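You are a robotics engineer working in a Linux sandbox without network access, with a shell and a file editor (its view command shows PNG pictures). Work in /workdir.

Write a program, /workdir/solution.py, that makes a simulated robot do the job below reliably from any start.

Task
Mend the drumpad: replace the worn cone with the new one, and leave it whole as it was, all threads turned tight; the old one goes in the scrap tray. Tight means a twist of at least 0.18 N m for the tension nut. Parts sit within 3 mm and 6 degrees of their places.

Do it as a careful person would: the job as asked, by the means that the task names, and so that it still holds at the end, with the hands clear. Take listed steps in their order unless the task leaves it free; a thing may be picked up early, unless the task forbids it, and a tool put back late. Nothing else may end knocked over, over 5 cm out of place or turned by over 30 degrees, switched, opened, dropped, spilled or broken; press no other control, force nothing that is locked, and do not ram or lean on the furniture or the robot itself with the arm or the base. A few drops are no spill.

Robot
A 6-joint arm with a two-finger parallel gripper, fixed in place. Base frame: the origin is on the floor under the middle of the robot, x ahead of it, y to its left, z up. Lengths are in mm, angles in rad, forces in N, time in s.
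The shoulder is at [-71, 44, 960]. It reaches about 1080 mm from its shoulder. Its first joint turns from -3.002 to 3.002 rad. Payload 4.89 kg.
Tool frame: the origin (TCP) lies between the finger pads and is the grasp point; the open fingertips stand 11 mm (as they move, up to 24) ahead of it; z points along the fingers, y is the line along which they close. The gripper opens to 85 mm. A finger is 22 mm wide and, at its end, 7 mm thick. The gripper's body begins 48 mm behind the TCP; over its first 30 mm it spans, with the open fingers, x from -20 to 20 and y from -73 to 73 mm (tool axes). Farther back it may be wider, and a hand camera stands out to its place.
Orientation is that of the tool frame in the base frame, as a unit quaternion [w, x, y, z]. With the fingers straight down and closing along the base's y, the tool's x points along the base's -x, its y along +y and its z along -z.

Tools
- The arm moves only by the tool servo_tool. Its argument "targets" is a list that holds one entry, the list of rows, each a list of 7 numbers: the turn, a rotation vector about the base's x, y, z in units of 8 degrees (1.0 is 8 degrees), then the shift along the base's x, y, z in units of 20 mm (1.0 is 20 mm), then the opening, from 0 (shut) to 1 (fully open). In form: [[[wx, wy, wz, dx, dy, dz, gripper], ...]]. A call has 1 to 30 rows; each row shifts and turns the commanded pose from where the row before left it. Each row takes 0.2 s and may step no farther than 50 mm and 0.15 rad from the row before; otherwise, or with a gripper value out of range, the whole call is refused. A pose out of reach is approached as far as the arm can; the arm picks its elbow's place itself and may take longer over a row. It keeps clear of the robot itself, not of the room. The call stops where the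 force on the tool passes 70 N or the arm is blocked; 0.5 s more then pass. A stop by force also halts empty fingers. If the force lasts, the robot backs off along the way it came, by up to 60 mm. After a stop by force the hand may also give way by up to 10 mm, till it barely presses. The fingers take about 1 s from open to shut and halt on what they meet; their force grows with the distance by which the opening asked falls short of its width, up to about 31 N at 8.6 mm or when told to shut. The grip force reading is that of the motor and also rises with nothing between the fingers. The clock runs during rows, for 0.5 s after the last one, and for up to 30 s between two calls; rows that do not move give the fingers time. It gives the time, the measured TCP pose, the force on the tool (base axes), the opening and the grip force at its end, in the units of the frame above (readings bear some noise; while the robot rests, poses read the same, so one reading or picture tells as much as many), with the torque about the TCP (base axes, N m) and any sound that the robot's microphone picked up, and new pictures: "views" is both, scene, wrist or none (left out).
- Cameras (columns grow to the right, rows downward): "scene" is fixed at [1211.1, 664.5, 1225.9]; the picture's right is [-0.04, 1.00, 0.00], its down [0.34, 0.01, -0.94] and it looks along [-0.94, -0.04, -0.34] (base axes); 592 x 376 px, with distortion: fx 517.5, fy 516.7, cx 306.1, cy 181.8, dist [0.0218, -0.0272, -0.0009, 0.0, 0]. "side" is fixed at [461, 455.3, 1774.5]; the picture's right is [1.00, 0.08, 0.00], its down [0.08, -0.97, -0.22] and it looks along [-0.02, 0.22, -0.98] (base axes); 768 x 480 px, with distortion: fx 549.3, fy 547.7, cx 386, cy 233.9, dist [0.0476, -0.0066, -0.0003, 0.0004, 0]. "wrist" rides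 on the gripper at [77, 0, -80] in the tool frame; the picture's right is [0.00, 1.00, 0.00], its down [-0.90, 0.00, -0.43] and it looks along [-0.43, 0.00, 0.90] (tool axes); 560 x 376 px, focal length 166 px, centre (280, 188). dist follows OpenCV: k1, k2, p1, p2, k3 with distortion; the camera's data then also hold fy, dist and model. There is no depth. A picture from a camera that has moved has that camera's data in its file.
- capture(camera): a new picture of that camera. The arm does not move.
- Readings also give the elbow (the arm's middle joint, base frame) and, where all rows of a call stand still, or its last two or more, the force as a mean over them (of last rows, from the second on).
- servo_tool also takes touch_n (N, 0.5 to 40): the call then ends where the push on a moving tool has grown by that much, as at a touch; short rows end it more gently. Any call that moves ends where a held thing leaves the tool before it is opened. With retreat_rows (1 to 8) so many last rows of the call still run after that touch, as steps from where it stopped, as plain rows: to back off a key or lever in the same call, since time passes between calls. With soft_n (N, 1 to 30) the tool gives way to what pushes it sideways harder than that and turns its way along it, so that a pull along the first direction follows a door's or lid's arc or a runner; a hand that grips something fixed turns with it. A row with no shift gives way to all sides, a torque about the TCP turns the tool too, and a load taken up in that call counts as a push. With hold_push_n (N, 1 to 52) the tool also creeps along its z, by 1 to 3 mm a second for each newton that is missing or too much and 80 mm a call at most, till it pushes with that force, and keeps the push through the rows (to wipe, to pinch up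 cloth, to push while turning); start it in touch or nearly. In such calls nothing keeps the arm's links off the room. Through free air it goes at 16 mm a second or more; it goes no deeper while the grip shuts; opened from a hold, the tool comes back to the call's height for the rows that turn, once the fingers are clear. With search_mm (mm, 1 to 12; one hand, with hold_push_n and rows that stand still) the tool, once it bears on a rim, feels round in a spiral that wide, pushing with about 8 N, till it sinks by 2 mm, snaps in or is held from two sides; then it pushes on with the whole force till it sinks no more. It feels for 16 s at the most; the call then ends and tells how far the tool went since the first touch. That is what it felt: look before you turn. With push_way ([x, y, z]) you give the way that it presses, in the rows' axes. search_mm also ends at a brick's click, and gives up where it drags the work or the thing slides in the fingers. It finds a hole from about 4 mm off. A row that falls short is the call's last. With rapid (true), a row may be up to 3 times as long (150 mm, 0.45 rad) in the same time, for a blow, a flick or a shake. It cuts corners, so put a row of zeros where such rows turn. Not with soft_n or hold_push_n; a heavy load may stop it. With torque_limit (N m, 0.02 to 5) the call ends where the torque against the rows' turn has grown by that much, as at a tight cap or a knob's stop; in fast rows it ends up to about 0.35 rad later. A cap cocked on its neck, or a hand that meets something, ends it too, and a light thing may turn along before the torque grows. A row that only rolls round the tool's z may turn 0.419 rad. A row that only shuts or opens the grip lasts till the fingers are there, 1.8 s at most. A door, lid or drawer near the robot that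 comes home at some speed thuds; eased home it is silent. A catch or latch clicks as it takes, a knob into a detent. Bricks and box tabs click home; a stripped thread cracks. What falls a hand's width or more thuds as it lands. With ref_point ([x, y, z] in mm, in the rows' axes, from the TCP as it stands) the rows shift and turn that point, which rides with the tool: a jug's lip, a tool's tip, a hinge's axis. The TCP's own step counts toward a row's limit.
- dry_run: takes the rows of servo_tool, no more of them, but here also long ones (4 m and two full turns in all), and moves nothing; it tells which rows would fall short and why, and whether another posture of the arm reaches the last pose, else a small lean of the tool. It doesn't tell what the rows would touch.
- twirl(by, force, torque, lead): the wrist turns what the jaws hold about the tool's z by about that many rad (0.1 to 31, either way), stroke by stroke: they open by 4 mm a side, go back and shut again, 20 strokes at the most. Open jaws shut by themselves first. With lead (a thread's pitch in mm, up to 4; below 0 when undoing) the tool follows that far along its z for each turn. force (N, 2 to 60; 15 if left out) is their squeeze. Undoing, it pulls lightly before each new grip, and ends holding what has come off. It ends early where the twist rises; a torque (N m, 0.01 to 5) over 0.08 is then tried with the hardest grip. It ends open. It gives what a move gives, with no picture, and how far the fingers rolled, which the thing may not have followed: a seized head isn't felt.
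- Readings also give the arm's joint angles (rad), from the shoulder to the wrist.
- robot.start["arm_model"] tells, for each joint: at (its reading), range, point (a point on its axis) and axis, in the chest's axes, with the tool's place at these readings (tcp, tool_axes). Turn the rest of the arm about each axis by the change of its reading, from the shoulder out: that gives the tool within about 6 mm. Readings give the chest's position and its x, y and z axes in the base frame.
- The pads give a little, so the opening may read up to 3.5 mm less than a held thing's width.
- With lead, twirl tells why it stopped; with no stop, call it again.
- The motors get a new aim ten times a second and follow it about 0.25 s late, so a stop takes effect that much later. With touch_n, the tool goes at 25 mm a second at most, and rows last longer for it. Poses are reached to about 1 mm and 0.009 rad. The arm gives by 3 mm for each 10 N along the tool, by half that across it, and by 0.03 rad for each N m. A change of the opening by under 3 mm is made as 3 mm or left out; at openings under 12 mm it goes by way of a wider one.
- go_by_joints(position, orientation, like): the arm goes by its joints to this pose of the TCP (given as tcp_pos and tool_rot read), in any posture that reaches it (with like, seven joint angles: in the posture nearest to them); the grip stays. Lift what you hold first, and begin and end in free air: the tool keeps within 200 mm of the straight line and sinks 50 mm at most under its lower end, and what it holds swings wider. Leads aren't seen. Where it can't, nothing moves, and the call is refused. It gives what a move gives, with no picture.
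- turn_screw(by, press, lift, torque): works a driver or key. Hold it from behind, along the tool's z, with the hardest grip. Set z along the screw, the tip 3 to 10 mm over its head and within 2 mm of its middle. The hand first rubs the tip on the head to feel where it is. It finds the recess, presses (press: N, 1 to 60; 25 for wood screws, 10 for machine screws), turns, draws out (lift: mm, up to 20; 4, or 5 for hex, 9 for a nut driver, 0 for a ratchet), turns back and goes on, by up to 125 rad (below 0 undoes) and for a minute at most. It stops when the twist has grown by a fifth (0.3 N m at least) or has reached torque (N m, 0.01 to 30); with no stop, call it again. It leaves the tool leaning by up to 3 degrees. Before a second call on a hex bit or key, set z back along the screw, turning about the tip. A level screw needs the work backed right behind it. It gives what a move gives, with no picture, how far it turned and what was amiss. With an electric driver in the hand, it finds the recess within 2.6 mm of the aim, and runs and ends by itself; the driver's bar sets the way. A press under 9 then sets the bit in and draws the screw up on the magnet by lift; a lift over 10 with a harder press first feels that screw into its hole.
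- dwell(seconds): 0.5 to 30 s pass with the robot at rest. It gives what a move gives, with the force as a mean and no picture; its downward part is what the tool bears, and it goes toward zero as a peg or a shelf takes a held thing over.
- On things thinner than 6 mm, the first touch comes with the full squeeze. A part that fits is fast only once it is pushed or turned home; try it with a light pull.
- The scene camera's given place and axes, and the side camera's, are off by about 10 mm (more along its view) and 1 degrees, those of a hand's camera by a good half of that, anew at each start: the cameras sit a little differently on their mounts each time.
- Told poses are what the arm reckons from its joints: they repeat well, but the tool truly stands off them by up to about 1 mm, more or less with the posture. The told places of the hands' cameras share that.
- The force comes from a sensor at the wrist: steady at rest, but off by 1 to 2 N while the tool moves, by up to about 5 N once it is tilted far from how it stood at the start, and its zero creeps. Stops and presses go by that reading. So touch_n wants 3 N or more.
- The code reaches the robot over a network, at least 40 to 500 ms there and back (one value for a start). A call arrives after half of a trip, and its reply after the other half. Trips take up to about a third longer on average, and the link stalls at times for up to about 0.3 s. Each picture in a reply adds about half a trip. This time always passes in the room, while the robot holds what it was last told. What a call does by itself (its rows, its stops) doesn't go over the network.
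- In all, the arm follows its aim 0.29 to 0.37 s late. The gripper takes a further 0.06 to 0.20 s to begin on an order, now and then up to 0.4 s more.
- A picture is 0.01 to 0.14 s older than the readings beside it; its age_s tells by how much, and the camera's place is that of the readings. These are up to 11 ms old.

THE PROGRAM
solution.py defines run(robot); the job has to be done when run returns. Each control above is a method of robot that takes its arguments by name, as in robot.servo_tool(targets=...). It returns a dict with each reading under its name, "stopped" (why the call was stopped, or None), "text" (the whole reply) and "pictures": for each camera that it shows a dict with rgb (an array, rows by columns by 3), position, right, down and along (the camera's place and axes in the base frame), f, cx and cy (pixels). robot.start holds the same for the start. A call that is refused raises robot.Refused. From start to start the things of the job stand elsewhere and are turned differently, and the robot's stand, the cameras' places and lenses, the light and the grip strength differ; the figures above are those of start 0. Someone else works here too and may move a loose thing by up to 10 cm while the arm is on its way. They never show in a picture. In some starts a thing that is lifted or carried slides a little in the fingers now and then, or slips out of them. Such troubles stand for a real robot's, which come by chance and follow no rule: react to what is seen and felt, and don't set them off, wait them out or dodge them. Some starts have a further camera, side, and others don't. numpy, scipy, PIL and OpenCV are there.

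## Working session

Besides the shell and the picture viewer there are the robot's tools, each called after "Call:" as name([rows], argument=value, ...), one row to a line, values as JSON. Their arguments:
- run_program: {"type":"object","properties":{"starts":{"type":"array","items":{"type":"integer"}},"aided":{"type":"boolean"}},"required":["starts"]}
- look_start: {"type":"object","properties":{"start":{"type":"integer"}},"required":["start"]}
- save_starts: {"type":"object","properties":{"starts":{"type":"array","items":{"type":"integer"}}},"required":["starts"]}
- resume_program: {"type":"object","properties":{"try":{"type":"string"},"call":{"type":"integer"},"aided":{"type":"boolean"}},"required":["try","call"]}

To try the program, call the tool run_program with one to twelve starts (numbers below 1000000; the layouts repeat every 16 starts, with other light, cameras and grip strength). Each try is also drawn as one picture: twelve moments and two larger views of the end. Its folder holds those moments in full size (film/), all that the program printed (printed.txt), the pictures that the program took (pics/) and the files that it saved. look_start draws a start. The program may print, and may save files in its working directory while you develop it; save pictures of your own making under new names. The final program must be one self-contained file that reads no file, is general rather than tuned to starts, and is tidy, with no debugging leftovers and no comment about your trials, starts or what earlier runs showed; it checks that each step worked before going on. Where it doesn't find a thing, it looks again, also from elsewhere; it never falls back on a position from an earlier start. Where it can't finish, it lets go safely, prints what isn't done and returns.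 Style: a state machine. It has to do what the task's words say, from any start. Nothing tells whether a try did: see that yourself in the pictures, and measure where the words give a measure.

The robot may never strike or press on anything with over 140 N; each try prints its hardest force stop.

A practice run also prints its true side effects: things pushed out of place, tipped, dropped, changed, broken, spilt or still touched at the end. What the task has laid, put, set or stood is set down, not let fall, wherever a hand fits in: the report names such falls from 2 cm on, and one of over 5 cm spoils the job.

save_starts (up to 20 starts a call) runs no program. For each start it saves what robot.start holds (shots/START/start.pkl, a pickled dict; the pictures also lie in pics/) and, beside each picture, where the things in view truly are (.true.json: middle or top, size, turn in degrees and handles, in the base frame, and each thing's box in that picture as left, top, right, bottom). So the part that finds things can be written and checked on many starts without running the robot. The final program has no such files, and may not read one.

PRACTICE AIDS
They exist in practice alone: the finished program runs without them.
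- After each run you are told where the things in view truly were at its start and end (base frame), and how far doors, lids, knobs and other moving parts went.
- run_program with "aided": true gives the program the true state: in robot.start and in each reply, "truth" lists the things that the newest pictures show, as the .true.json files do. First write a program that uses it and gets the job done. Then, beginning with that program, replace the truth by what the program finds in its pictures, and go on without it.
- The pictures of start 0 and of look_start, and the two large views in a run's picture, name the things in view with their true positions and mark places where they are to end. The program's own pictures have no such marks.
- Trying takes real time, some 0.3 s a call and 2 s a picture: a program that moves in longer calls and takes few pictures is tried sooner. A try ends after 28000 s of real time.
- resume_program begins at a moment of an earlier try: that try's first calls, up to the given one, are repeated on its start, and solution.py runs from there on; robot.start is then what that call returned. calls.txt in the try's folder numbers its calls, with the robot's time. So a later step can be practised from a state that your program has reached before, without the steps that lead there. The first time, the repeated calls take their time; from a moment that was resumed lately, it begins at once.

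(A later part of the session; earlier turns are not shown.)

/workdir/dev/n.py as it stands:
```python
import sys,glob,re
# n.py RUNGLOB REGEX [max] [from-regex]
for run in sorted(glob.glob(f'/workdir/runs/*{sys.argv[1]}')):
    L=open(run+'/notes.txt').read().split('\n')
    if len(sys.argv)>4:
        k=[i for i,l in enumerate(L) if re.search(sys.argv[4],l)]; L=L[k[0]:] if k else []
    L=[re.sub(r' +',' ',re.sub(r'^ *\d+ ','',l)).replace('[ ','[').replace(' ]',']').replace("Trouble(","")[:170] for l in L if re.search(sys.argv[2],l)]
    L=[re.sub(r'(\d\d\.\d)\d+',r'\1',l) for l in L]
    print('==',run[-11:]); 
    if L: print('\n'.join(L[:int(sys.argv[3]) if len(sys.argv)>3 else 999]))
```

```bash
cd /workdir; sed -n 1,460p src/h_*.py
```

```text
# ---------------------------------------------------------------- the job

class Job:
    """The state machine. Each state does one step, checks it and names the next state.

    An errand names a thing and the state that delivers it once it is in the hand. Trouble leads to the state
    "recover", which has the thing put aside or looked for, so that the errand can begin anew.
    """

    def __init__(self, robot):
        self.robot, self.arm = robot, Arm(robot)
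        self.errands = [(name, "put_aside") for name in NUTS] + [("bench", "take_stock"), ("stack", "park_part")]
        self.errands += [("worn cone", "scrap_cone"), ("new cone", "seat_cone"), ("stack", "fit_part")]
        self.errands += [(name, "start_nut") for name in NUTS[::-1]] + [("bench", "take_stock")]
        self.drum_leads, self.drum_foot, self.first_view, self.first_looks = [], None, None, []
        self.mount, self.bench = np.zeros(6), None
        self.turns = dict.fromkeys(NUTS, 0.0)
        self.missing, self.put_off, self.just_found, self.vain_searches = {}, {}, None, 0
        self.failed_grips, self.rolls = [], 0
        self.held, self.grasp, self.pad_height, self.stack_aside = None, None, None, None

    # ------------------------------------------------------------ moving and looking

    def view(self):
        picture = self.robot.capture(camera="wrist")["pictures"]["wrist"]
        return View(picture, self.mount, self.arm.width)

    def over_table(self, place, axes, opening):
        """How far the hand stays above the table at a pose, apart from the fingers' ends."""
        hand = hand_points(opening)
        return place[2] + (hand[hand[:, 2] < -20] @ axes[2]).min() - self.bench.table - 6

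    def room(self, place, axes, opening, skip=()):
        """How far the hand and the wrist are from the nearest thing at a pose."""
        bench, housings = self.bench, self.arm.housings(place, axes)
        wrist_room = np.minimum(bench.gaps(housings), np.maximum(housings[:, 2] - bench.table, -bench.inset(housings))) - 70
        return min(bench.gaps(place + hand_points(opening) @ axes.T, skip).min(), self.over_table(place, axes, opening), wrist_room.min())

    def clear(self, place, axes):
        load_room = self.bench.gaps(self.load_at(place, axes).points()).min() if self.held else np.inf
        return load_room > 16 and self.room(place, axes, max(self.arm.width, self.arm.opening)) > 9

    def travel(self, goal, axes):
        """Goes up, across and down to a pose, and carries a load no higher than it has to."""
        arm = self.arm
        pivot = self.grasp[0] if self.held else np.zeros(3)
        stops = [(arm.aim, arm.aim_axes), (goal, axes)]
        if length(goal[:2] - arm.aim[:2]) > 6 or length(turn_between(arm.aim_axes, axes)) > 0.2:
            for z in self.bench.table + np.arange(CARRY_HEIGHT if self.held and not self.missing else TRAVEL_HEIGHT, SAFE_HEIGHT + 60, 10):
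                tops = [(arm.within_reach(at(place, z), way) if place[2] < z else place, way) for place, way in stops]
                if all(self.clear(*pose) for pose in tops + arm.line(*tops, 12.0, pivot)):
                    break
            else:
                raise Trouble("the hand has no free way")
            stops[1:1] = [top for top, stop in zip(tops, stops) if top[0][2] > stop[0][2]]
        poses = []
        for start, end in zip(stops, stops[1:]):
            poses += arm.line(start, end, 35.0, pivot) + [end] * (0 if end is stops[-1] else 2)
        arm.follow(poses)

    def look_from(self, xy, height, wrist):
        arm = self.arm
        arm.opening = arm.opening if self.held else 85.0
        axes = attitude(arm.heading_for(xy, wrist))
        place = arm.within_reach(self.bench.point(xy, height), axes)
        while not self.clear(place, axes) and place[2] < self.bench.table + SAFE_HEIGHT:
            place = arm.within_reach(place + at(-8 * unit(self.bench.back), 8.0), axes)
        self.travel(place, axes)
        return self.view()

    def look_round(self, xy, height, wrists=(-1.57, 1.57)):
        return [self.look_from(xy, height, wrist) for wrist in sorted(wrists, reverse=bool(self.arm.wrist > 0))]

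    def confirm(self, thing, views, half):
        """A thing as the views show it close to its pose, or None. What is hidden counts as being there."""
        views = [view for view in views if not self.bench.hides(thing, view)]
        if not views:
            return thing
        seen, score = thing.adjusted(views, half, half / 16)
        self.note("confirm", thing.name, len(views), seen.middle - thing.middle, score)
        return seen if score > thing.FAINT and np.abs(seen.middle - thing.middle).max() < 0.9 * half else None

    def feel_top(self, top, span):
        """The height at which the shut fingers meet a thing's top, within a span of where it is expected."""
        arm = self.arm
        arm.settle(top + UP * (fingertips(0) + span), arm.aim_axes, 1.0)
        touched = arm.feel(top[2] + fingertips(0) - span, 3.5, 1.2)
        z = arm.place[2] - fingertips(0)
        arm.move(arm.aim + UP * 30)
        if not touched:
            raise Trouble("the fingers feel nothing where something should be")
        return z

    # ------------------------------------------------------------ holding

    def load_at(self, place, axes):
        return self.held.posed(place + axes @ self.grasp[0], axes @ self.grasp[1])

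    def hand_for(self, load, grasp=None):
        """The pose of the hand that has a thing at a pose. A grasp is the thing's pose in the tool frame."""
        offset, own_axes = grasp or self.grasp
        axes = load.axes @ own_axes.T
        return load.middle - axes @ offset, axes

    def hold(self, thing):
        self.bench.remove(thing.name)
        self.turns.pop(thing.name, None)
        self.held, self.grasp = thing, ((thing.middle - self.arm.place) @ self.arm.axes, self.arm.axes.T @ thing.axes)

    def check_grip(self):
        if not self.arm.holds() or self.head_slipped():
            raise Trouble("the %s left the fingers" % ("head" if self.head_slipped() else self.held.name))

    def head_slipped(self):
        return isinstance(self.held, Stack) and self.arm.holds() and self.arm.width < HOOP_RADIUS - RIM_BORE - 2.5

    def failures(self, place, axes):
        """How often a grip has failed near a pose since the last good one."""
        return sum(length(place - pose[0]) < 15 and length(turn_between(axes, pose[1])) < 0.3 for pose in self.failed_grips)

    def lower(self, place, axes, back):
        """Takes the open hand down to a grip from some way back."""
        self.arm.settle(place + back, axes)
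        if self.arm.feel(place[2], 6.0, 4.5, back):
            raise Trouble("the fingers met something on their way down")
        self.arm.trust_reading()
        self.arm.settle(place, axes, 0.6)

    def carry(self, load, above):
        """Takes the held thing to some way above a pose."""
        place, axes = self.hand_for(load)
        self.travel(self.arm.within_reach(place + UP * above, axes, 2.0), axes)
        self.check_grip()

    def sink(self, z):
        """Lowers the held thing to a height of the hand; says whether it ended at a touch. A jolt at the outset is none."""
        start = self.arm.place[2]
        touched = self.arm.feel(z, 3.5, 1.2)
        if touched and self.arm.place[2] > start - 1:
            touched = self.arm.feel(z, 3.5, 1.2)
        self.check_grip()
        return touched

    def set_down(self, load, above, below):
        """Lowers the held thing until it touches, and says how far above the expected height that was."""
        place, axes = self.hand_for(load)
        self.arm.settle(place + UP * above, axes, 0.4)
        touched = self.sink(place[2] - below)
        self.note("down", load.name, touched, self.arm.place - place, self.arm.width)
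        if not touched:
            raise Trouble("nothing bears the %s" % self.held.name)
        return self.arm.place[2] - place[2]

    def release(self, thing, opening, rise):
        self.arm.grip(opening)
        self.held = None
        self.bench.put(thing)
        self.arm.trust_reading()
        self.arm.move(self.arm.within_reach(self.arm.aim + UP * rise, self.arm.aim_axes, 2.0), step=15.0)

    # ------------------------------------------------------------ getting to know the bench

    def find_drum(self):
        arm = self.arm
        if not self.drum_leads:
            places = grid(arm.base, 1100, 4.0)
            cameras = [View(picture) for name, picture in self.robot.start["pictures"].items() if name != "wrist"]
            score = sum(ndimage.maximum_filter(ring_score(view, places, USUAL_TABLE + 73), 13) for view in cameras)
            score = ndimage.uniform_filter(score, 13) * (length(places - arm.base) > arm.STAND_RADIUS)
            for _ in range(4):
                self.drum_leads.append(peak(score, places)[0])
                score *= length(places - self.drum_leads[-1]) > 150
        near = self.drum_leads.pop(0)
        arm.opening = 85.0
        radius, z = max(length(arm.place[:2] - arm.base), 530.0), max(arm.place[2], USUAL_TABLE + SAFE_HEIGHT)
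        arm.move(arm.within_reach(at(arm.place, z), arm.aim_axes))
        arm.move(arm.within_reach(at(arm.base + radius * unit(bearing(arm.place[:2] - arm.base)), z), arm.aim_axes))
        stand = arm.base + min(radius, 750.0) * unit(bearing(near - arm.base))
        arm.swing(at(stand, z), attitude(arm.heading_for(stand, -np.pi / 2)))
        self.mount = np.zeros(6)
        self.first_view = self.view()
        middle, score = find_spot(self.first_view, near, USUAL_TABLE + MESH_HEIGHT, 140)
        if score < 0.3:
            raise Trouble("the drum is not in view")
        self.drum_leads.insert(0, middle)
        self.drum_foot = at(middle, USUAL_TABLE)
        return "measure_drum"

    def measure_drum(self):
        arm, foot = self.arm, self.drum_foot
        home = arm.homeward(foot)
        self.first_looks = []
        for way, offset, height, wrist in ((0, 40, 320, -1.57), (0, 40, 320, 1.57), (1.57, 90, 205, 1.57),
                                           (0, -25, 160, 0.0), (-1.57, 90, 205, -1.57), (0, 60, 175, -2.6)):
            xy = foot[:2] + offset * unit(home + way)
            axes = attitude(arm.heading_for(xy, wrist))
            arm.move(arm.within_reach(at(xy, foot[2] + height), axes), axes)
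            self.first_looks.append((arm.place, arm.axes, self.view()))
        views = [look[2] for look in self.first_looks]
        fit = DrumFit(views, foot)
        self.note("drum", fit.values, fit.support(0), fit.support(3, 4, 5))
        if fit.support(0) < 0.3 or fit.support(3, 4, 5) < 0.9:
            raise Trouble("the drum's outline is not clear")
        top = min((ring[0] for ring in fit.rings(fit.values)[3:]), key=lambda top: length(top[:2] - arm.base))
        arm.opening = 0.0
        arm.move(top + UP * 60, attitude(arm.heading_for(top, -2.6)))
        fit.set_table(self.feel_top(top, 20.0) - NUT_TOP)
        self.mount = fit.values[:6]
        self.first_view.remount(self.mount)
        bench = self.bench = Bench(fit, [self.first_view] + views)
        self.note("bench", bench.table, bench.foot, bench.slant, bench.left, bench.front, bench.right)
        for thing in (bench.seat, bench.in_cup(Cone("worn cone", "ochre")), *(bench.on_stud(name, 0.0) for name in NUTS)):
            bench.put(thing)
        for thing in (Tray("tray", bench.point(bench.centre)), Cone("new cone", "blue").resting(bench.point(bench.centre))):
            found, score = self.sightings(thing, views[:2])[0]
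            self.note("first", found.name, found.middle, score)
            bench.put(found)
            if score < thing.CLEAR:
                self.lose(found)
        return "choose"

    def sightings(self, thing, views):
        """Poses that a thing may have, each with its score, the best first."""
        found = [thing.recognised(views, place, half) for place, half in self.bench.leads(thing, views)]
        return sorted([sighting for sighting in found if not self.bench.taken(sighting[0])] + [(thing, -1.0)], key=lambda sighting: -sighting[1])

    def look_past_known(self, xy, height, wrists):
        """Views without the outlines of the things whose places are known."""
        views = self.look_round(xy, height, wrists)
        for view, thing in product(views, self.bench.things.values()):
            if isinstance(thing, Nut):
                view.edges[view.cover(thing.points())] = 0.0
            if not (isinstance(thing, Cone) and self.bench.hides(thing, view)):
                view.erase(thing.strokes(view))
        return views

    def changed_places(self):
        """Looks once more from where the drum was measured, for places that show something new."""
        views, marks = [], []
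        self.arm.opening = 85.0
        for place, axes, before in self.first_looks:
            self.travel(place, axes)
            self.arm.settle(place, axes)
            views.append(self.view())
            marks.append(self.bench.changes(before, views[-1]))
        return self.bench.peaks(views, marks, 4)[:3]

    def hints(self, thing):
        """Places that are worth a close look, as they turn up in views from where a thing was and from elsewhere."""
        bench = self.bench
        for index, xy in enumerate((thing.middle[:2], bench.beside(-150, -20), bench.beside(20, -110), bench.beside(140, 30))):
            views = self.look_past_known(xy, SEARCH_HEIGHT - 30 * self.vain_searches, np.array([-1.57, 1.57]) + 0.5 * self.vain_searches)
            yield from [(rough.middle, 15) for rough, score in self.sightings(thing, views)[:2] if score > thing.CLEAR / 2]
            if index == 0 and isinstance(thing, Nut) and not self.held:
                yield from [(xy, 15) for xy in self.changed_places()]
        if isinstance(thing, Nut) and self.vain_searches != 1:
            yield from [(xy, 42) for xy in sorted(bench.nooks(), key=lambda xy: length(xy - thing.middle[:2]))]

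    def back_on_stud(self, nut):
        """Whether a nut that was lost near its stud sits on it, as the fingers feel."""
        if length(nut.middle[:2] - self.bench.studs[nut.name]) > 60 or nut.middle[2] < self.bench.table + HOOP_TOP:
            return False
        lean, low, high = self.stroke(nut.name)
        self.reach_nut(nut.name, lean, np.clip(self.arm.wrist, low, high))
        self.arm.grip(0.0)
        width = self.arm.width
        self.arm.grip(TURNING_OPENING)
        self.arm.move(self.arm.aim + UP * 16)
        return abs(width - 2 * NUT_RADIUS) < 3

    def search(self):
        bench, thing = self.bench, next(iter(self.missing.values()))
        if isinstance(thing, Nut) and not self.held and not self.vain_searches and self.back_on_stud(thing):
            self.turns[thing.name] = THREAD_LENGTH / PITCH
            return self.found(bench.on_stud(thing.name, THREAD_LENGTH))
        for xy, half in self.hints(thing):
            place = bench.floor(xy) if isinstance(thing, Piece) else bench.point(xy)
            views = self.look_past_known(place, TRAVEL_HEIGHT + 30 * isinstance(thing, Round), (-2.1, 0.0, 2.1))
            found, score = thing.recognised(views, place, half)
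            if isinstance(thing, Piece) and len(open_views := [view for view in views if not bench.hides(found, view)]) == 2:
                found, score = found.recognised(open_views, bench.floor(found.middle), 5)
            self.note("close", found.middle, found.tilt, found.way, score)
            if score > thing.CLEAR * (1 - 0.07 * self.vain_searches) and not bench.taken(found):
                return self.found(found)
        print("The %s is nowhere to be seen." % thing.name)
        bench.decoys, self.vain_searches = [], self.vain_searches + 1
        if self.vain_searches < 3:
            return "search"
        return "put_off_nut" if isinstance(thing, Nut) and thing.name not in self.put_off else "give_up"

    def put_off_nut(self):
        """Leaves a nut that isn't found to the end, when there is less on the table to hide it."""
        name = next(iter(self.missing))
        self.put_off[name], self.vain_searches = self.missing.pop(name), 0
        self.errands = [errand for errand in self.errands if errand[0] != name] + [(name, "start_nut")]
        return "choose"

    def take_stock(self):
        """Checks that the loose things on the table are still where they were left."""
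        bench = self.bench
        loose = [thing for thing in bench.things.values() if length(thing.middle[:2] - bench.centre) > SHELL_RADIUS and thing.name not in self.turns]
        views = self.look_round(np.mean([thing.middle for thing in loose], axis=0), SEARCH_HEIGHT)
        for thing in loose:
            if not self.confirm(thing, views, 6):
                self.lose(thing)
        return self.done()

    # ------------------------------------------------------------ keeping track

    def known(self, name):
        return self.held if self.held and self.held.name == name else self.bench.things.get(name)

    def lose(self, thing):
        self.bench.remove(thing.name)
        self.turns.pop(thing.name, None)
        self.missing.update((part.name, part) for part in thing.parts())
        return "choose"

    def found(self, thing):
        bench = self.bench
        del self.missing[thing.name]
        bench.put(bench.settled(thing) if isinstance(thing, Round) else thing)
        self.just_found, self.vain_searches = thing.name, 0
        if thing.name == "head" and "hoop" in self.missing:
            self.missing["hoop"] = Hoop(thing.middle, thing.axes)
        if "head" in bench.things and "hoop" in bench.things and bench.things["hoop"].sits_at(bench.things["head"]):
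            bench.remove("head")
            hoop = bench.remove("hoop")
            bench.put(bench.settled(Stack(hoop.middle, hoop.axes)))
        return "choose"

    def done(self):
        del self.errands[0]
        return "choose"

    def scrapped(self):
        return self.bench.things["tray"].contains(self.bench.things["worn cone"].middle)

    def choose(self):
        if self.missing:
            return "search"
        if not self.errands:
            if self.scrapped():
                return "withdraw"
            self.errands.append(("worn cone", "scrap_cone"))
        if self.held and self.errands[0] == (self.held.name, "park_part"):
            return "park_part"
        self.errands = [errand for errand in self.errands if errand[0] not in ("head", "hoop")]
        if self.errands[0][0] == "stack" and not self.known("stack"):
            self.errands.insert(0, self.toward_stack())
        name, delivery = self.errands[0]
        if self.held or name == "bench":
            return delivery
        thing = self.known(name)
        if not thing:
            return self.lose(self.put_off[name])
        if name == "stack" and (self.bench.lies_flat(thing) if delivery == "park_part" else thing.sits_at(self.bench.seat)):
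            return self.done()
        if isinstance(thing, Round):
            return "make_room" if delivery == "park_part" else "take_part"
        if name in self.turns:
            return "undo_nut" if delivery == "put_aside" else "drive_nut"
        if delivery == "scrap_cone" and self.scrapped():
            return self.done()
        if thing.resting_tilt() and delivery != "put_aside":
            self.errands.insert(0, (name, "put_aside"))
        return "take_piece"

    # ------------------------------------------------------------ loose nuts and cones

    def grips(self, piece, best_lean=None):
        """Grips on a piece: the merit, the pose of the hand, its opening and the piece as the hand sees it.

        A piece that lies in a tight place may be taken by its ends, and a nut by its sleeve, just to get it out.
        """
        arm, bench = self.arm, self.bench
        height, between_pads, _, leans = piece.HOLDS[piece.resting_tilt()]
        leans = (best_lean, *leans) if best_lean else leans
        in_cup = length(piece.middle[:2] - bench.centre) < 5 and piece.middle[2] < bench.table + HEAD_FOOT
        side = piece.point(height) + UP * (4.5 if in_cup else 0.0)
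        if piece.lies():
            ways = [(side, piece.way + np.pi, 0, leans), (side, piece.way, 5, [lean for lean in leans if lean > -0.4])]
        else:
            ways = [(side, heading, 0, leans) for heading in arm.heading_for(side, np.arange(-14, 15) * 0.2)]
        ways = [(*way, piece.OPENING - less) for way in ways for less in (0, 10)]
        for heading in piece.way + np.array([0.0, np.pi]) if piece.lies() else ():
            ways += [(piece.middle, heading + np.pi / 2, 14, (0.0, -0.3, 0.3), piece.OPENING + 6)]
            ways += [(piece.point(5.0) + UP * 3, heading, 8, (0.0, -0.2, 0.2), 28.0)] * isinstance(piece, Nut)
        skip = piece.name, "shunned", "cup" if in_cup else ""
        for target, heading, flaw, these_leans, opening in ways:
            for lean in these_leans:
                axes = leaning(heading, lean)
                place, jaws = target - axes @ between_pads, target + np.linspace(-0.5, 0.5, 15)[:, None] * axes[:, 1] * opening
                if arm.reaches(place, axes, 45) and (room := self.room(place, axes, opening, skip)) > -3 and bench.gaps(jaws, skip).min() > -0.5:
                    flaws = flaw + 14 * abs(lean - leans[0]) + 0.7 * abs(opening - piece.OPENING) + 25 * self.failures(place, axes)
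                    merit = min(room, 14) + 4 * min(room - 2, 0) - flaws - 0.2 * abs(arm.wrist_for(place, axes) - arm.wrist)
                    yield merit, place, axes, opening, piece.posed(piece.middle, turn(UP * (0.0 if piece.lies() else heading - piece.way)) @ piece.axes)

    def way_out(self, piece):
        """The pose in which the shut fingertips bear on a lying piece and the shift that rolls it into the open, or None."""
        arm, bench, points = self.arm, self.bench, piece.points()
        crest = at(piece.point(piece.HOLDS[piece.resting_tilt()][0]), points[:, 2].max())

        def gaps(points):
            return bench.gaps(points.reshape(-1, 3), (piece.name, "shunned"))

        def openness(shift):
            end = crest + shift
            return np.minimum(gaps(circle(end, 30.0, all_round(12))), 50).mean() + min(bench.inset(end), 70) + min(arm.reach_left(end, attitude(0.0)), 40)

        shifts = [shift for shift in at(32 * unit(piece.way + np.array([-1.57, 1.57])), 0.0) if gaps(crest + shift / 3).min() > 8]
        for shift in sorted(shifts, key=openness, reverse=True):
            ways = []
            for wrist, lean in product(np.arange(-14, 15) * 0.2, np.arange(-6, 5) * 0.15):
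                axes = leaning(arm.heading_for(crest, wrist), lean)
                for edge in (11 * np.sign(lean),) if lean else (0, -8, 8):
                    place, lead = crest - axes @ (edge, 0.0, fingertips(0)), edge * axes[:, 0] @ shift / length(shift)
                    if arm.reaches(place, axes, 30) and arm.reaches(place + shift, axes, 30):
                        room = min(self.room(place + shift * part, axes, 0.0, (piece.name,)) for part in (0.0, 0.5, 1.0))
                        ways += [(min(room, 5) + 0.4 * lead - 12 * abs(lean), place, axes)] * int(room > 0)
            if ways:
                return *max(ways, key=lambda way: way[0])[1:], shift
        return None

    def roll_piece(self):
        arm, piece = self.arm, self.bench.things[self.errands[0][0]]
        place, axes, shift = self.way_out(piece)
        print("The %s is hard to get at and is rolled into the open." % piece.name)
        self.note("drag", piece.middle, piece.way, shift, lean_of(axes))
        self.failed_grips, self.rolls, arm.opening, arm.wary_moves = [], self.rolls + 1, 0.0, 1
        self.travel(place + UP * 24, axes)
        arm.settle(place + UP * 12, axes, 1.0)
        if not arm.feel(place[2] - 8, 3.5, 1.2):
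            raise Trouble("the fingers don't feel the %s" % piece.name)
        self.note("touched", arm.place - place)
        arm.send([arm.row(-UP * 2)] + [arm.row(shift / 14)] * 14, touch_n=16)
        self.note("dragged", arm.place - place, arm.stopped, arm.reply["wrist_force"])
        arm.move(arm.within_reach(arm.aim + UP * 35, arm.aim_axes, 2.0))
        return self.lose(piece.posed(piece.middle + shift / 2, piece.axes))

    def take_piece(self):
        arm, (name, delivery) = self.arm, self.errands[0]
        piece = self.bench.things[name]
        grips = list(self.grips(piece, self.stroke(name)[0] if delivery == "start_nut" else None))
        tries = sum(length(place - piece.middle) < 45 for place, _ in self.failed_grips)
        stuck = tries > 1 or all(grip[0] < POOR_GRIP for grip in grips)
        if stuck and piece.lies() and self.rolls < MOST_ROLLS and self.way_out(piece):
            return "roll_piece"
        if not grips:
            raise Trouble("the hand has no room at the %s" % name)
        merit, place, axes, arm.opening, piece = max(grips, key=lambda grip: grip[0])
        self.note("grip", name, merit, lean_of(axes), piece.tilt, arm.opening)
        above = piece.points()[:, 2].max() + 6 - (place + hand_points(arm.opening) @ axes.T)[:, 2].min()
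        self.failed_grips.append((place, axes))
        arm.wary_moves = max(arm.wary_moves, int(merit < -8))
        self.travel(place + UP * above, axes)
        arm.settle(place + UP * above, axes, 1.0)
        if name != self.just_found:
```

```bash
cd /workdir; sed -n 461,930p src/h_*.py
```

```text
            seen = self.confirm(piece, [self.view()], 4)
            if not seen:
                return self.lose(piece)
            place, piece = place + (seen.middle - piece.middle) / 2, piece.posed((seen.middle + piece.middle) / 2, piece.axes)
        self.just_found = None
        self.lower(place, axes, UP * above)
        arm.grip(piece.SQUEEZE)
        if not arm.holds():
            self.bench.decoys.append(piece)
        widths = piece.HOLDS[piece.resting_tilt()][2] if piece.is_held_well(place, axes) else piece.OTHER_WIDTHS
        if not arm.holds() or np.min(np.abs(np.subtract(arm.width, widths))) > 4.5:
            raise Trouble("the grip on the %s reads %.1f mm" % (name, arm.width))
        self.failed_grips, self.bench.decoys = [], []
        self.hold(piece.posed(piece.middle - arm.axes[:, 1] * ((piece.middle - arm.place) @ arm.axes[:, 1]), piece.axes))
        arm.move(arm.aim + UP * 14, step=7.0)
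        self.check_grip()
        return delivery

    def ways_to_put(self, place, tilt, least_room, skip=()):
        """Poses in which the held piece can be let go at a place, the best first."""
        ways = []
        for way in all_round(30):
            load = self.held.resting(place, tilt, way)
            pose = self.hand_for(load)
            room = self.room(*pose, self.held.OPENING, skip) if self.arm.reaches(*pose, 50) else -np.inf
            if room > least_room:
                ways.append((0.5 * abs(self.arm.wrist_for(*pose) - self.arm.wrist) - min(room, 16), load))
        return [load for _, load in sorted(ways, key=lambda way: way[0])]

    def upright_at(self, place, skip=()):
        ways = self.ways_to_put(place, 0.0, -3, skip)
        if not ways:
            raise Trouble("the hand has no room to put the %s" % self.held.name)
        return ways[0]

    def spot_aside(self):
        """The pose in which to let the held piece go on the table, and the pose in which it comes to rest there.

        The piece ends upright if this grip allows it, and else so that the next grip gets further.
        """
        bench, piece = self.bench, self.held
        places, gaps = bench.spots(18, 32)
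        cost = length(places - self.arm.place[:2]) / 8 - np.minimum(gaps, 36) - np.minimum(bench.inset(places), 70) / 3
        if ("stack", "park_part") in self.errands and self.known("stack"):
            self.stack_aside = self.stack_aside or self.place_aside(self.known("stack"))
        if ("stack", "park_part") in self.errands and self.stack_aside:
            cost += 100 * (length(places - self.stack_aside.middle[:2]) < 150)
        turnable = piece.is_held_well(*self.hand_for(piece))
        for tilt in [tilt for tilt in piece.LET_GO_TILTS if turnable and tilt < piece.tilt - 0.3] + [piece.resting_tilt()]:
            if self.over_table(*self.hand_for(piece.resting(bench.point(bench.centre), tilt)), piece.OPENING) > 8:
                for xy in places[np.argsort(cost)][:300:2]:
                    for load in self.ways_to_put(bench.point(xy), tilt, 8)[:6]:
                        at_rest = load.resting(bench.point(xy), load.resting_tilt(), load.way)
                        if not load.resting_tilt() or any(grip[0] > 9 for grip in self.grips(at_rest)):
                            return load, at_rest
        raise Trouble("the table has no room for the %s" % piece.name)

    def put_aside(self):
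        load, at_rest = self.spot_aside()
        self.note("aside", load.name, (load.middle[:2] - self.bench.centre) @ self.bench.frame, load.tilt, lean_of(self.hand_for(load)[1]))
        self.carry(load, 28.0)
        intruder = self.bench.intruder(self.view(), self.bench.point(load.middle))
        self.note("intruder", intruder and intruder.name)
        if intruder:
            self.lose(intruder)
            raise Trouble("the %s has been moved" % intruder.name)
        self.set_down(load, 16.0, 8.0)
        self.release(at_rest, load.OPENING, 45.0)
        seen = self.confirm(at_rest, [self.view()], 8)
        if seen:
            self.bench.put(seen)
        else:
            self.lose(at_rest)
        return "choose" if at_rest.resting_tilt() else self.done()

    def scrap_cone(self):
        tray = self.bench.things["tray"]
        load = self.upright_at(tray.middle + UP * TRAY_FLOOR)
        self.carry(load, 60.0)
        if not self.confirm(tray, [self.view()], 8) and self.just_found != "tray":
            return self.lose(tray)
        self.just_found = None
        if self.set_down(load, 34.0, 8.0) > 16:
            raise Trouble("something is in the cone's way")
        self.release(load, load.OPENING, 55.0)
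        return self.done() if self.confirm(load, [self.view()], 8) else self.lose(load)

    def seat_cone(self):
        arm, bench = self.arm, self.bench
        load = self.upright_at(bench.point(bench.centre, CUP_FLOOR), ("cup",))
        self.carry(load, 40.0)
        for offset in ((0, 0), *(2.0 * unit(load.way + all_round(4)[[0, 2, 1, 3]]))):
            if self.set_down(load.posed(load.middle + at(offset, 0.0), load.axes), 18.0, 6.0) < 6:
                break
            arm.move(arm.aim + UP * 8)
        else:
            raise Trouble("the cone does not go into its cup")
        self.release(load, load.OPENING, 42.0)
        tip = load.point(2 * load.half)
        arm.opening = 0.0
        self.travel(tip + UP * 45, attitude(arm.heading_for(tip, arm.wrist)))
        high_by = self.feel_top(tip, 12.0) - tip[2]
        self.note("cone top", high_by)
        if abs(high_by) > 2.5:
            raise Trouble("the cone does not sit in its cup")
        return self.done()

    # ------------------------------------------------------------ nuts on their studs

    def turning_pose(self, name, lean, wrist):
        place = self.bench.point(self.bench.studs[name], TURNING_HEIGHT)
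        return place, leaning(self.arm.heading_for(place, wrist), lean)

    def stroke(self, name, leans=(0.0, 0.14, 0.2, 0.28, 0.36)):
        """The lean and the range of the last joint with which a nut is turned fastest."""
        wrists, plans = np.arange(-20, 21) * 0.1425, []
        for lean in leans:
            poses = [self.turning_pose(name, lean, wrist) for wrist in wrists]
            fine = [self.arm.reaches(*pose, 16) and self.room(*pose, TURNING_OPENING, (name, "stack", "shell")) > 9 for pose in poses]
            for (run,) in ndimage.find_objects(ndimage.label(fine)[0]):
                low, high = wrists[run][[0, -1]]
                plans.append(((high - low) / (3 + (high - low) * (2.8 if lean else 1.0)) - 0.1 * abs(lean), lean, low, high))
        if not plans or max(plans)[0] < 0.1:
            raise Trouble("the hand can't turn at the %s" % name)
        return max(plans)[1:]

    def reach_nut(self, name, lean, wrist):
        """Puts the open fingers round a nut, with the last joint at an angle."""
        arm = self.arm
        place, axes = self.turning_pose(name, lean, wrist)
        if length(arm.place - place) < 8 and abs(lean_of(arm.axes) - lean) < 0.04:
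            arm.roll(wrist - arm.wrist, place[2] - arm.aim[2], first=[arm.grip_row(TURNING_OPENING)])
            if arm.stopped:
                raise Trouble("the hand can't turn back")
            arm.trust_reading()
            if length((arm.place - place) * (1, 1, 0.4)) > 0.6 or length(split(arm.axes)[1] - split(axes)[1]) > 0.012:
                arm.settle(place, axes)
        else:
            arm.grip(max(arm.width, TURNING_OPENING))
            arm.opening = TURNING_OPENING
            self.travel(arm.within_reach(place + UP * 30, axes, 2.0), axes)
            self.lower(place, axes, UP * (20.0 + self.turns.get(name, THREAD_LENGTH / PITCH) * PITCH))

    def twist_nut(self, name, wrist, torque_limit):
        """Grips a nut and turns it along its thread until the last joint is at an angle; says whether it went all the way."""
        arm, start = self.arm, self.arm.wrist
        first = [arm.grip_row(0.0)] + [arm.row(-UP * 0.8)] * int(wrist > start)
        ran = arm.roll(wrist - start, (start - wrist) / TAU * PITCH, first=first, torque_limit=torque_limit)
        if abs(arm.width - 2 * NUT_RADIUS) > 3:
            raise Trouble("the grip on the %s reads %.1f mm" % (name, arm.width))
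        self.turns[name] += (start - arm.wrist) / TAU
        return ran

    def undo_nut(self):
        arm, name = self.arm, self.errands[0][0]
        lean, low, high = self.stroke(name)
        self.note("stroke", name, lean, low, high)
        while self.turns[name] * PITCH < 2.2 * THREAD_LENGTH:
            self.reach_nut(name, lean, high)
            if not self.twist_nut(name, low, 1.0):
                raise Trouble("the %s does not turn" % name)
            z = arm.place[2]
            if self.turns[name] * PITCH > THREAD_LENGTH - 0.1 and not arm.feel(z + 6, 6.0, 1.2):
                self.hold(self.bench.on_stud(name, THREAD_LENGTH + arm.place[2] - z))
                arm.feel(z + 16, 12.0, 2.5)
                self.check_grip()
                return "put_aside"
        raise Trouble("the %s does not come off" % name)

    def start_nut(self):
        arm, name = self.arm, self.held.name
        lean = round(lean_of(self.hand_for(self.held)[1]), 2)
        lean, low, high = self.stroke(name, (lean if abs(lean) > 0.05 else 0.0,))
        axes = self.turning_pose(name, lean, low)[1]
        load = self.bench.on_stud(name, THREAD_LENGTH)
        load = load.posed(load.middle, axes @ self.grasp[1])
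        self.carry(load, 24.0)
        if self.set_down(load, 16.0, 5.0) > 4:
            arm.send([arm.row()] * 5, hold_push_n=8, search_mm=4, push_way=(-UP).tolist())
            arm.aim = arm.place.copy()
            self.note("searched", arm.place - self.hand_for(load)[0])
            self.check_grip()
            if arm.place[2] - self.hand_for(load)[0][2] > 4:
                raise Trouble("the %s does not find its stud" % name)
        self.held, self.turns[name] = None, THREAD_LENGTH / PITCH
        self.bench.put(load)
        self.twist_nut(name, min(arm.wrist + 1.3, high), 0.1)
        return "drive_nut"

    def drive_nut(self):
        name = self.errands[0][0]
        lean, low, high = self.stroke(name)
        while self.turns[name] > -2.5:
            self.reach_nut(name, lean, low)
            if not self.twist_nut(name, high, 0.1):
                self.note("seated", self.turns[name], self.arm.twist)
                if self.turns[name] < 1:
                    return "tighten_nut"
                print("The %s binds before its seat and comes off again." % name)
                self.errands.insert(0, (name, "put_aside"))
                return "choose"
        raise Trouble("the %s does not reach its seat" % name)

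    def tighten_nut(self):
        arm, name = self.arm, self.errands[0][0]
        lean, low, high = self.stroke(name)
        self.reach_nut(name, lean, np.clip(arm.wrist - 0.3, low, max(low, high - 1.2)))
        arm.rest()
        idle, start = arm.twist, arm.wrist
        arm.grip(0.0)
        while abs(arm.twist - idle) < TIGHT:
            if arm.wrist > min(start + 1.2, high):
                self.turns[name] -= (arm.wrist - start) / TAU
                return "drive_nut"
            if not arm.roll(np.clip((TIGHT + 0.03 - abs(arm.twist - idle)) / 1.3, 0.04, 0.14), pace=0.07):
                raise Trouble("the hand is stopped at the %s" % name)
            self.note("twist", arm.wrist, arm.twist - idle)
        self.turns[name] = 0.0
        self.release(self.bench.on_stud(name, 0.0), TURNING_OPENING, 22.0)
        return self.done()

    # ------------------------------------------------------------ the hoop and the head

    def pinch_room(self, part, grasp, skip=(), rise=48.0):
        place, axes = self.hand_for(part, grasp)
        if abs(self.arm.wrist_for(place, axes)) > 2.7 or not self.arm.reaches(place, axes, rise):
            return -np.inf
        return self.room(place, axes, PINCH_OPENING, (part.name, *self.turns, *skip))

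    def drum_seat(self, part, grasp):
        """The pose on the drum at which a grasp has room, the one from before if it has, or None."""
        seats = (part.posed(self.bench.seat.middle, turn(UP * third) @ self.bench.seat.axes) for third in THIRDS)
        return next((seat for seat in seats if self.pinch_room(seat, grasp, ("head", "hoop"), 60.0) > 1), None)

    def pinch_for(self, part):
        """The grasp on a part, or None: the present one, or one with room where the part is and, if it can be, on the drum."""
        if part is self.held:
            return self.grasp
        options = [(-np.inf, None)]
        for grasp, flaw in part.pinches():
            if (room := self.pinch_room(part, grasp)) > 1:
                pose, seat = self.hand_for(part, grasp), self.drum_seat(part, grasp)
                flaws = 16 * flaw + 9 * self.failures(*pose) + (2 * abs(wrap(seat.way - self.bench.back)) if seat else 14)
                options.append((min(room, 8) + self.arm.reach_left(*pose) / 100 - flaws, grasp))
        return max(options, key=lambda option: option[0])[1]

    def turned_free(self, part, grasp, middle, skip, spare):
        """A level pose of a part at a place, turned so that it and the hand have room to spare, also for a new grasp. Or None."""
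        gaps, rise = self.bench.gaps, 48 + 6 * spare
        for change in sorted(all_round(24) - np.pi, key=abs):
            pose = part.posed(middle, turn(UP * (self.bench.back + change)))
            if (self.pinch_room(pose, grasp, skip, rise) > spare and gaps(pose.ears(), skip).min(initial=99) > EAR_RADIUS + spare
                    and gaps(pose.points(), skip).min() > 2
                    and any(self.pinch_room(pose, anew, skip, rise) > spare for anew, _ in pose.pinches())):
                return pose
        return None

    def place_aside(self, part):
        """The pose in which a part is laid aside: at a free place, or at one that can be cleared, or else at a tight one."""
        bench, grasp = self.bench, self.pinch_for(part)
        if not grasp:
            raise Trouble("the hand has no room at the %s" % part.name)
        skips = [(part.name,)] + [(part.name, "new cone", *NUTS)] * (part is not self.held)
        for (inset, spare), skip in product(((50, 12), (25, 4)), skips):
            places, gaps = bench.spots(HOOP_RADIUS, inset, skip, not part.MESH)
            cost = length(places - bench.centre) / 15 - np.minimum(gaps, 25) - np.minimum(bench.inset(places), 105) / 4
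            for xy in places[np.argsort(cost)]:
                if pose := self.turned_free(part, grasp, bench.laid(part, xy, 0.0).middle, skip, spare):
                    return pose
        raise Trouble("the table has no room for the %s" % part.name)

    def seat_for(self, part):
        """The pose in which a part is fitted: on the drum, but the hoop alone on the head. None if that can't be done."""
        bench, head, grasp = self.bench, self.known("head"), self.pinch_for(part)
        if not grasp:
            return None
        if part.name == "hoop" and not head.sits_at(bench.seat):
            return self.turned_free(part, grasp, head.middle, ("head", "hoop"), 4) if bench.lies_flat(head) else None
        return self.drum_seat(part, grasp)

    def toward_stack(self):
        """The next errand toward having the hoop on the head again."""
        head, hoop = self.known("head"), self.known("hoop")
        if hoop is self.held:
            return "hoop", "fit_part" if self.seat_for(hoop) else "park_part"
        return "head" if head is self.held or self.bench.lies_flat(hoop) and not self.seat_for(hoop) else "hoop", "fit_part"

    def make_room(self):
        self.stack_aside = self.place_aside(self.known(self.errands[0][0]))
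        in_way = [name for name, thing in self.bench.things.items() if isinstance(thing, Piece) and self.stack_aside.covers(thing)]
        self.note("part aside", (self.stack_aside.middle[:2] - self.bench.centre) @ self.bench.frame, str(in_way))
        self.errands[:0] = [(name, "put_aside") for name in in_way]
        return "choose" if in_way else "take_part"

    def see_held_part(self):
        """Measures how a part hangs in the hand: it can sag between the pads and slide round its own axis."""
        arm, views, (heading, sag) = self.arm, [self.view()], split(self.grasp[1])
        load, pads = self.load_at(arm.place, arm.axes), arm.place + arm.axes @ PADS
        lever = 0.0, np.copysign(np.mean(load.WALL), self.grasp[0][1]), self.pad_height
        sags = arm.axes @ turn(at(grid(sag, 0.3, 0.0075).reshape(-1, 2), 0.0))
        middles, axes = pads + sags @ lever, sags @ attitude(heading)
        seeds = [load.posed(middles[index], axes[index]) for index in (len(sags) // 2, np.argmax(load.outline_scores(views, middles, axes)))]
        seen, support = max((seed.fitted(views, [0.3, 0.3, 0.6, 0.02, 0.02], pads) for seed in seeds), key=lambda found: found[1])
        seen = seen.with_ears(views)
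        self.note("held part", seen.middle - load.middle, turn_between(load.axes, seen.axes), support)
        if support > 0.7 * seen.CLEAR:
            self.hold(seen)
        else:
            arm.wary_moves = 4

    def take_part(self):
        arm, part = self.arm, self.known(self.errands[0][0])
        grasp = self.pinch_for(part)
        if not grasp:
            raise Trouble("the hand has no room at the %s" % part.name)
        place, axes = self.hand_for(part, grasp)
        self.note("pinch", np.degrees(wrap(bearing(place - part.middle) - part.way)), self.pinch_room(part, grasp), bool(self.drum_seat(part, grasp)), part.tilt)
        arm.opening = PINCH_OPENING
        self.travel(place - axes[:, 2] * 24, axes)
        views = [self.view()]
        seen, support = part.adjusted(views, 8, 1.0)[0].fitted(views, [4, 4, 0.3, 0.003, 0.003])
        self.note("part seen", seen.middle - part.middle, seen.way - part.way, support, seen.match(views))
        if support < part.CLEAR:
            return self.lose(part)
        place, axes = self.hand_for(seen, grasp)
        self.failed_grips.append((place, axes))
        self.lower(place, axes, -axes[:, 2] * 18)
        arm.grip(0.0)
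        if not seen.fits_grip(arm.width):
            raise Trouble("the grip on the %s reads %.1f mm" % (seen.name, arm.width))
        self.hold(seen)
        self.pad_height = (PADS - grasp[0]) @ grasp[1][:, 2]
        if arm.feel(place[2] + 36 + 100 * seen.tilt, 14.0, 3.0):
            print("The %s sticks and is taken anew." % seen.name)
            self.sink(place[2])
            return self.let_go(seen)
        self.failed_grips = []
        self.check_grip()
        self.see_held_part()
        arm.move(*self.hand_for(seen.posed(seen.middle + UP * (42 + 100 * seen.tilt), turn(UP * seen.way))), step=6.0)
        self.check_grip()
        self.see_held_part()
        return self.lose(self.known("head")) if part.name == "hoop" else self.errands[0][1]

    def let_go(self, part):
        """Opens the pinch and measures where the part has come to rest."""
        self.release(part, PINCH_OPENING, 30.0)
        views = [self.look_from(part.middle, TRAVEL_HEIGHT, self.arm.wrist)]
        seen, support = part.adjusted(views, 12, 1.0)[0].parts()[-1].fitted(views, [4, 4, 4, 0.05, 0.05])
        seen = seen.with_ears(views)
        self.note("let go", seen.middle - part.middle, turn_between(part.axes, seen.axes), support)
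        if support < seen.CLEAR:
            return self.lose(part)
        self.bench.put(self.bench.settled(part.posed(seen.middle, seen.axes)))
        return "choose"

    def park_part(self):
        load = self.place_aside(self.held)
        self.carry(load, 30.0)
        if self.set_down(load, 22.0, 14.0) > 14:
            raise Trouble("something is in the %s's way" % load.name)
        return self.let_go(load)

    def over_studs(self, seat):
        """Lowers a part onto its seat and says how far above it that ended.

        Just past the studs' tops the part swivels about its nearest ear, so that the far ears find their studs.
        """
        arm, (place, axes) = self.arm, self.hand_for(seat)
        arm.settle(place + UP * 27, axes, 0.4, 0.006)
        if not self.sink(place[2] + 17):
            pivot = min([*seat.ears(), seat.middle], key=lambda point: length(point - place))
            parts = np.arange(1, 25) / 24
            swivels = turn(UP * 0.024 * np.sin(2 * TAU * parts)[:, None])
            arm.send(arm.rows_through([(pivot + swivel @ (arm.aim - pivot) - UP * 6 * part, swivel @ arm.aim_axes)
                                       for part, swivel in zip(parts, swivels)]), touch_n=15)
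            self.note("swivelled", arm.place - place, arm.stopped, arm.reply["wrist_force"], arm.reply["wrist_torque"])
            self.sink(place[2] - 8)
        self.note("down", seat.name, True, arm.place - place, arm.width)
        return arm.place[2] - place[2]

    def fit_part(self):
        seat = self.seat_for(self.held)
        if not seat:
            raise Trouble("the hand has no room to fit the %s" % self.held.name)
        finger_on_rim = RIM_TOP - PINCH_HEIGHT + fingertips(0) if seat.name == "hoop" else 0.0
        for shift in ((0.0, 0.0), *(1.3 * unit(seat.way + THIRDS))):
            self.carry(seat, 42.0)
            self.see_held_part()
            if self.over_studs(seat.posed(seat.middle + at(shift, 0.0), seat.axes)) < finger_on_rim + 3:
                state = self.let_go(seat)
                return self.lose(self.known("head")) if seat.name == "hoop" else state
        raise Trouble("the %s does not go on" % seat.name)

    # ------------------------------------------------------------ trouble and the end

    def free_hand(self):
        """Opens the fingers unless they carry something, and backs off upward."""
        arm = self.arm
        arm.rest()
        if not (self.held and arm.holds()):
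            arm.grip(max(arm.width + 14, arm.opening))
        arm.feel(arm.place[2] + 28, 15.0, 4.0)

    def recover(self):
        arm, held = self.arm, self.held
        if held and arm.holds() and not self.head_slipped() and self.errands[0][1] in ("put_aside", "park_part"):
            self.bench.shun(self.load_at(arm.place, arm.axes).middle)
        arm.wary_moves = 4 if held or arm.stopped else 0
        self.free_hand()
        if self.bench is None:
            return "find_drum"
        if self.head_slipped():
            head, self.held = self.load_at(arm.place, arm.axes).parts()
            self.lose(head)
            self.see_held_part()
        elif held and arm.holds():
            errand = held.name, "park_part" if isinstance(held, Round) else "put_aside"
            if self.errands[0] != errand:
                self.errands.insert(0, errand)
            elif isinstance(held, Round) and self.errands[1][0] in ("stack", "head", "hoop"):
                del self.errands[0]
        elif held:
            self.lose(self.load_at(arm.place, arm.axes))
            self.held = None
        elif not self.missing and self.errands and self.errands[0][0] in self.bench.things:
            self.lose(self.bench.things[self.errands[0][0]])
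            self.errands.insert(0, ("bench", "take_stock"))
        return "choose"

    def give_up(self):
        """Says what is left to do, sets what the hand holds down on whatever is under it, and backs off."""
        print("Not done:", "; ".join("%s: %s" % (name, delivery.replace("_", " ")) for name, delivery in self.errands))
        with suppress(Trouble, self.robot.Refused):
            if self.held and self.arm.holds():
                self.arm.feel(self.bench.table + 15, 4.0, 3.0)
            self.held = None
            self.free_hand()

    def withdraw(self):
        self.look_from(self.bench.beside(-60, -80), SAFE_HEIGHT, 0.0)
        print("The drumpad is mended.")

    def note(self, *what):
        print(*what)

    def work(self, state="find_drum"):
        steps = troubles = 0
        while state:
            steps += 1
            if steps > MOST_STEPS or troubles > MOST_TROUBLES:
                state = "give_up"
            try:
                state = getattr(self, state)()
            except (Trouble, ValueError, self.robot.Refused) as trouble:
                print("Trouble in %s: %s." % (state, trouble))
                state, troubles = "recover", troubles + 1


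def run(robot):
    Job(robot).work()
```

```bash
cd /workdir; cat dev/x_torque.py dev/x_drop3.py; cat dev/build.py; cat dev/tail.py; python dev/n.py '027*' 'twist|seated|break|undo' 40
```

```text
def HOOK(job):
    arm=job.arm; w0=job.withdraw
    def withdraw():
        for name in NUTS[::-1]:
            lean,low,high=job.stroke(name); job.reach_nut(name,lean,high-0.1); arm.rest(); idle=arm.twist; arm.grip(0.0); out=[]
            for k in range(12):
                arm.roll(-0.04,pace=0.04); out.append(arm.twist-idle)
            job.note('BREAKAWAY',name,np.array(out)); arm.grip(TURNING_OPENING); arm.move(arm.aim+UP*22)
        return w0()
    job.withdraw=withdraw

def HOOK(job):
    rng=np.random.default_rng(int(abs(job.arm.place.sum())*100)+13)
    arm=job.arm; left={"worn cone":2,"new cone":2}
    def truth(name):
        for n,k,o in job.robot.log[::-1]:
            if n=='capture': return [(t['centre'],t['tilt'],t['yaw']) for t in o['truth'] if t['name']==name and (t['centre'][2]<836 or name!='tension nut')]
    f0=job.found
    def found(t):
        u=truth(t.name if 'nut' not in t.name else 'tension nut') or [None]
        if u[0] is not None: u=sorted(u,key=lambda x:length(np.array(x[0])-t.middle))
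        job.note('   TRUTH',str(u[0]),(t.middle[:2]-job.bench.centre)@job.bench.frame); return f0(t)
    job.found=found
    def wrap_(f):
        def g():
            b=job.bench
            if not left.get(job.held.name): return f()
            left[job.held.name]-=1
            goal=b.things['tray'].middle[:2] if job.held.name=='worn cone' else b.beside(-150,60)
            for k in range(3000):
                xy=b.centre+(goal-b.centre)*rng.uniform(0.05,0.9)+rng.normal(size=2)*10
                ax=leaning(arm.heading_for(xy,rng.uniform(-2.6,2.6)),lean_of(arm.axes))
                p=b.point(xy,rng.uniform(90,115))-ax@job.grasp[0]
                if arm.reaches(p,ax,60) and job.clear(p,ax): break
            job.travel(p,ax)
            job.note('DROP',job.held.name,(xy-b.centre)@b.frame,p[2]-b.table); arm.grip(50.)
            return "recover"
        return g
    job.scrap_cone,job.seat_cone=wrap_(job.scrap_cone),wrap_(job.seat_cone)
    w0=job.withdraw
    def withdraw():
        for name in NUTS[::-1]:
            lean,low,high=job.stroke(name); job.reach_nut(name,lean,high-0.1); arm.rest(); idle=arm.twist; arm.grip(0.0); out=[]
            for k in range(10):
                arm.roll(-0.04,pace=0.04); out.append(arm.twist-idle)
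            job.note('BREAKAWAY',name,np.round(out,2)); arm.grip(TURNING_OPENING); arm.move(arm.aim+UP*22)
        return w0()
    job.withdraw=withdraw
import sys,glob,pickle,base64,re
# usage: build.py [final | resume RUN STATE [NTH]] [+extra.py]
src=''.join(open(f).read() for f in sorted(glob.glob('/workdir/src/*.py')))
args=[a for a in sys.argv[1:] if not a.startswith('+')]; extra=''.join(open(a[1:]).read() for a in sys.argv[1:] if a.startswith('+'))
if args[:1]==['final']:
    src=re.sub(r'\n *self\.note\(.*','',src); src=re.sub(r'\n    def note\(self.*\n.*\n','',src)
    open('/workdir/solution.py','w').write(src); sys.exit()
job=src[src.index('class Job'):]
states=sorted(set(re.findall(r'"(\w+)"',job))&set(re.findall(r'def (\w+)\(self\)',job)))
tail=open('/workdir/dev/tail.py').read()+'STATES=%r\n'%states
if args[:1]==['resume']:
    start,log,marks=pickle.load(open(f'/workdir/runs/{args[1]}/log.pkl','rb'))
    m=[m for m in marks if m[0]==args[2]][int(args[3]) if len(args)>3 else 0]
    n=sum(1 for l in open(f'/workdir/runs/{args[1]}/calls.txt') if l[:1].isdigit())-len(log)
    print('resume at call',m[1]+n)
    tail+='import base64\nRESUME=(%r,base64.b64decode(%r),%r)\n'%(m[0],base64.b64encode(m[2]),start['arm_model'])
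open('/workdir/solution.py','w').write(src+tail+extra)


# ---- development only
import pickle, traceback, io, sys as _sys
np.set_printoptions(suppress=True, precision=3, linewidth=220)
class Recorder:
    def __init__(s, robot): s._r=robot; s.Refused=robot.Refused; s.start=robot.start; s.log=[]
    def __getattr__(s, name):
        f=getattr(s._r,name)
        def call(**k):
            o=f(**k)
            s.log.append((name,k,{a:(b if a!='pictures' else {c:{e:g for e,g in d.items() if e!='rgb'} for c,d in b.items()}) for a,b in o.items()}))
            return o
        return call
def _plain(o):
    if isinstance(o,(Thing,Bench)): return ('@obj',type(o).__name__,_plain(o.__dict__))
    if isinstance(o,dict): return {k:_plain(v) for k,v in o.items()}
    if isinstance(o,list): return [_plain(v) for v in o]
    return o
def _fancy(o):
    if isinstance(o,tuple) and len(o)==3 and isinstance(o[0],str) and o[0]=='@obj':
        c=globals()[o[1]]; x=c.__new__(c); x.__dict__.update(_fancy(o[2])); return x
    if isinstance(o,dict): return {k:_fancy(v) for k,v in o.items()}
    if isinstance(o,list): return [_fancy(v) for v in o]
    return o
def snapshot(job):
    d={k:v for k,v in job.__dict__.items() if k not in ('robot','arm','first_view','first_looks') and not callable(v)}
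    return pickle.dumps((_plain(d),None,{k:v for k,v in job.arm.__dict__.items() if k not in('robot','reply')}))
def restore(job,blob):
    d,b,a=pickle.loads(blob); job.__dict__.update(_fancy(d)); job.arm.__dict__.update(a)
RESUME=None
def HOOK(job): pass
def run(robot):
    rec=Recorder(robot); marks=[]; lines=[]
    if RESUME and 'arm_model' not in rec.start: rec.start=dict(rec.start,arm_model=RESUME[2])
    job=Job(rec)
    def note(*what):
        lines.append('%4.0f #%d '%(job.arm.reply['clock'],len(rec.log))+' '.join(str(np.round(w,3)) if not isinstance(w,(str,bool,np.bool_,type(None))) else str(w) for w in what))
    job.note=note
    if RESUME: restore(job,RESUME[1])
    HOOK(job)
    for name in STATES:
        def wrapped(name=name,f=getattr(job,name)):
            if name!='choose': marks.append((name,len(rec.log),snapshot(job))); note('>',name,job.errands[0][0] if job.errands else '')
            try: return f()
            except Trouble as e: note('!!',name,repr(e)); raise
            except Exception as e: note('!!!',name,traceback.format_exc()); raise
        setattr(job,name,wrapped)
    try:
        job.work(*RESUME[:1]) if RESUME else job.work()
    finally:
        pickle.dump((dict(rec.start,pictures={}),rec.log,marks),open('log.pkl','wb')); open('notes.txt','w').write('\n'.join(lines)+'\n')
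def print(*a,**k):
    if "hard to get" in str(a[0]): return
    if not str(a[0]).startswith('Trouble'): _sys.stdout.write(' '.join(map(str,a))[:90]+'\n')
== 27_start170
#20 > undo_nut first nut
#72 > undo_nut second nut
#98 > undo_nut third nut
== 27_start171
#20 > undo_nut first nut
#63 > undo_nut second nut
#99 > undo_nut third nut
== 27_start172
#20 > undo_nut first nut
#57 > undo_nut second nut
#94 > undo_nut third nut
== 27_start173
#20 > undo_nut first nut
#56 > undo_nut second nut
#87 > undo_nut third nut
== 27_start174
#20 > undo_nut first nut
#50 > undo_nut second nut
#85 > undo_nut third nut
#393 seated -0.012 0.17
#398 twist -0.735 -0.25
#399 twist -0.695 -0.28
#436 seated 0.002 0.09
#442 twist -0.799 -0.13
#443 twist -0.665 -0.22
#444 twist -0.609 -0.31
#481 seated -0.005 0.06
#486 twist -0.759 -0.24
#487 twist -0.716 -0.28
== 27_start175
#20 > undo_nut first nut
#53 > undo_nut second nut
#85 > undo_nut third nut
```

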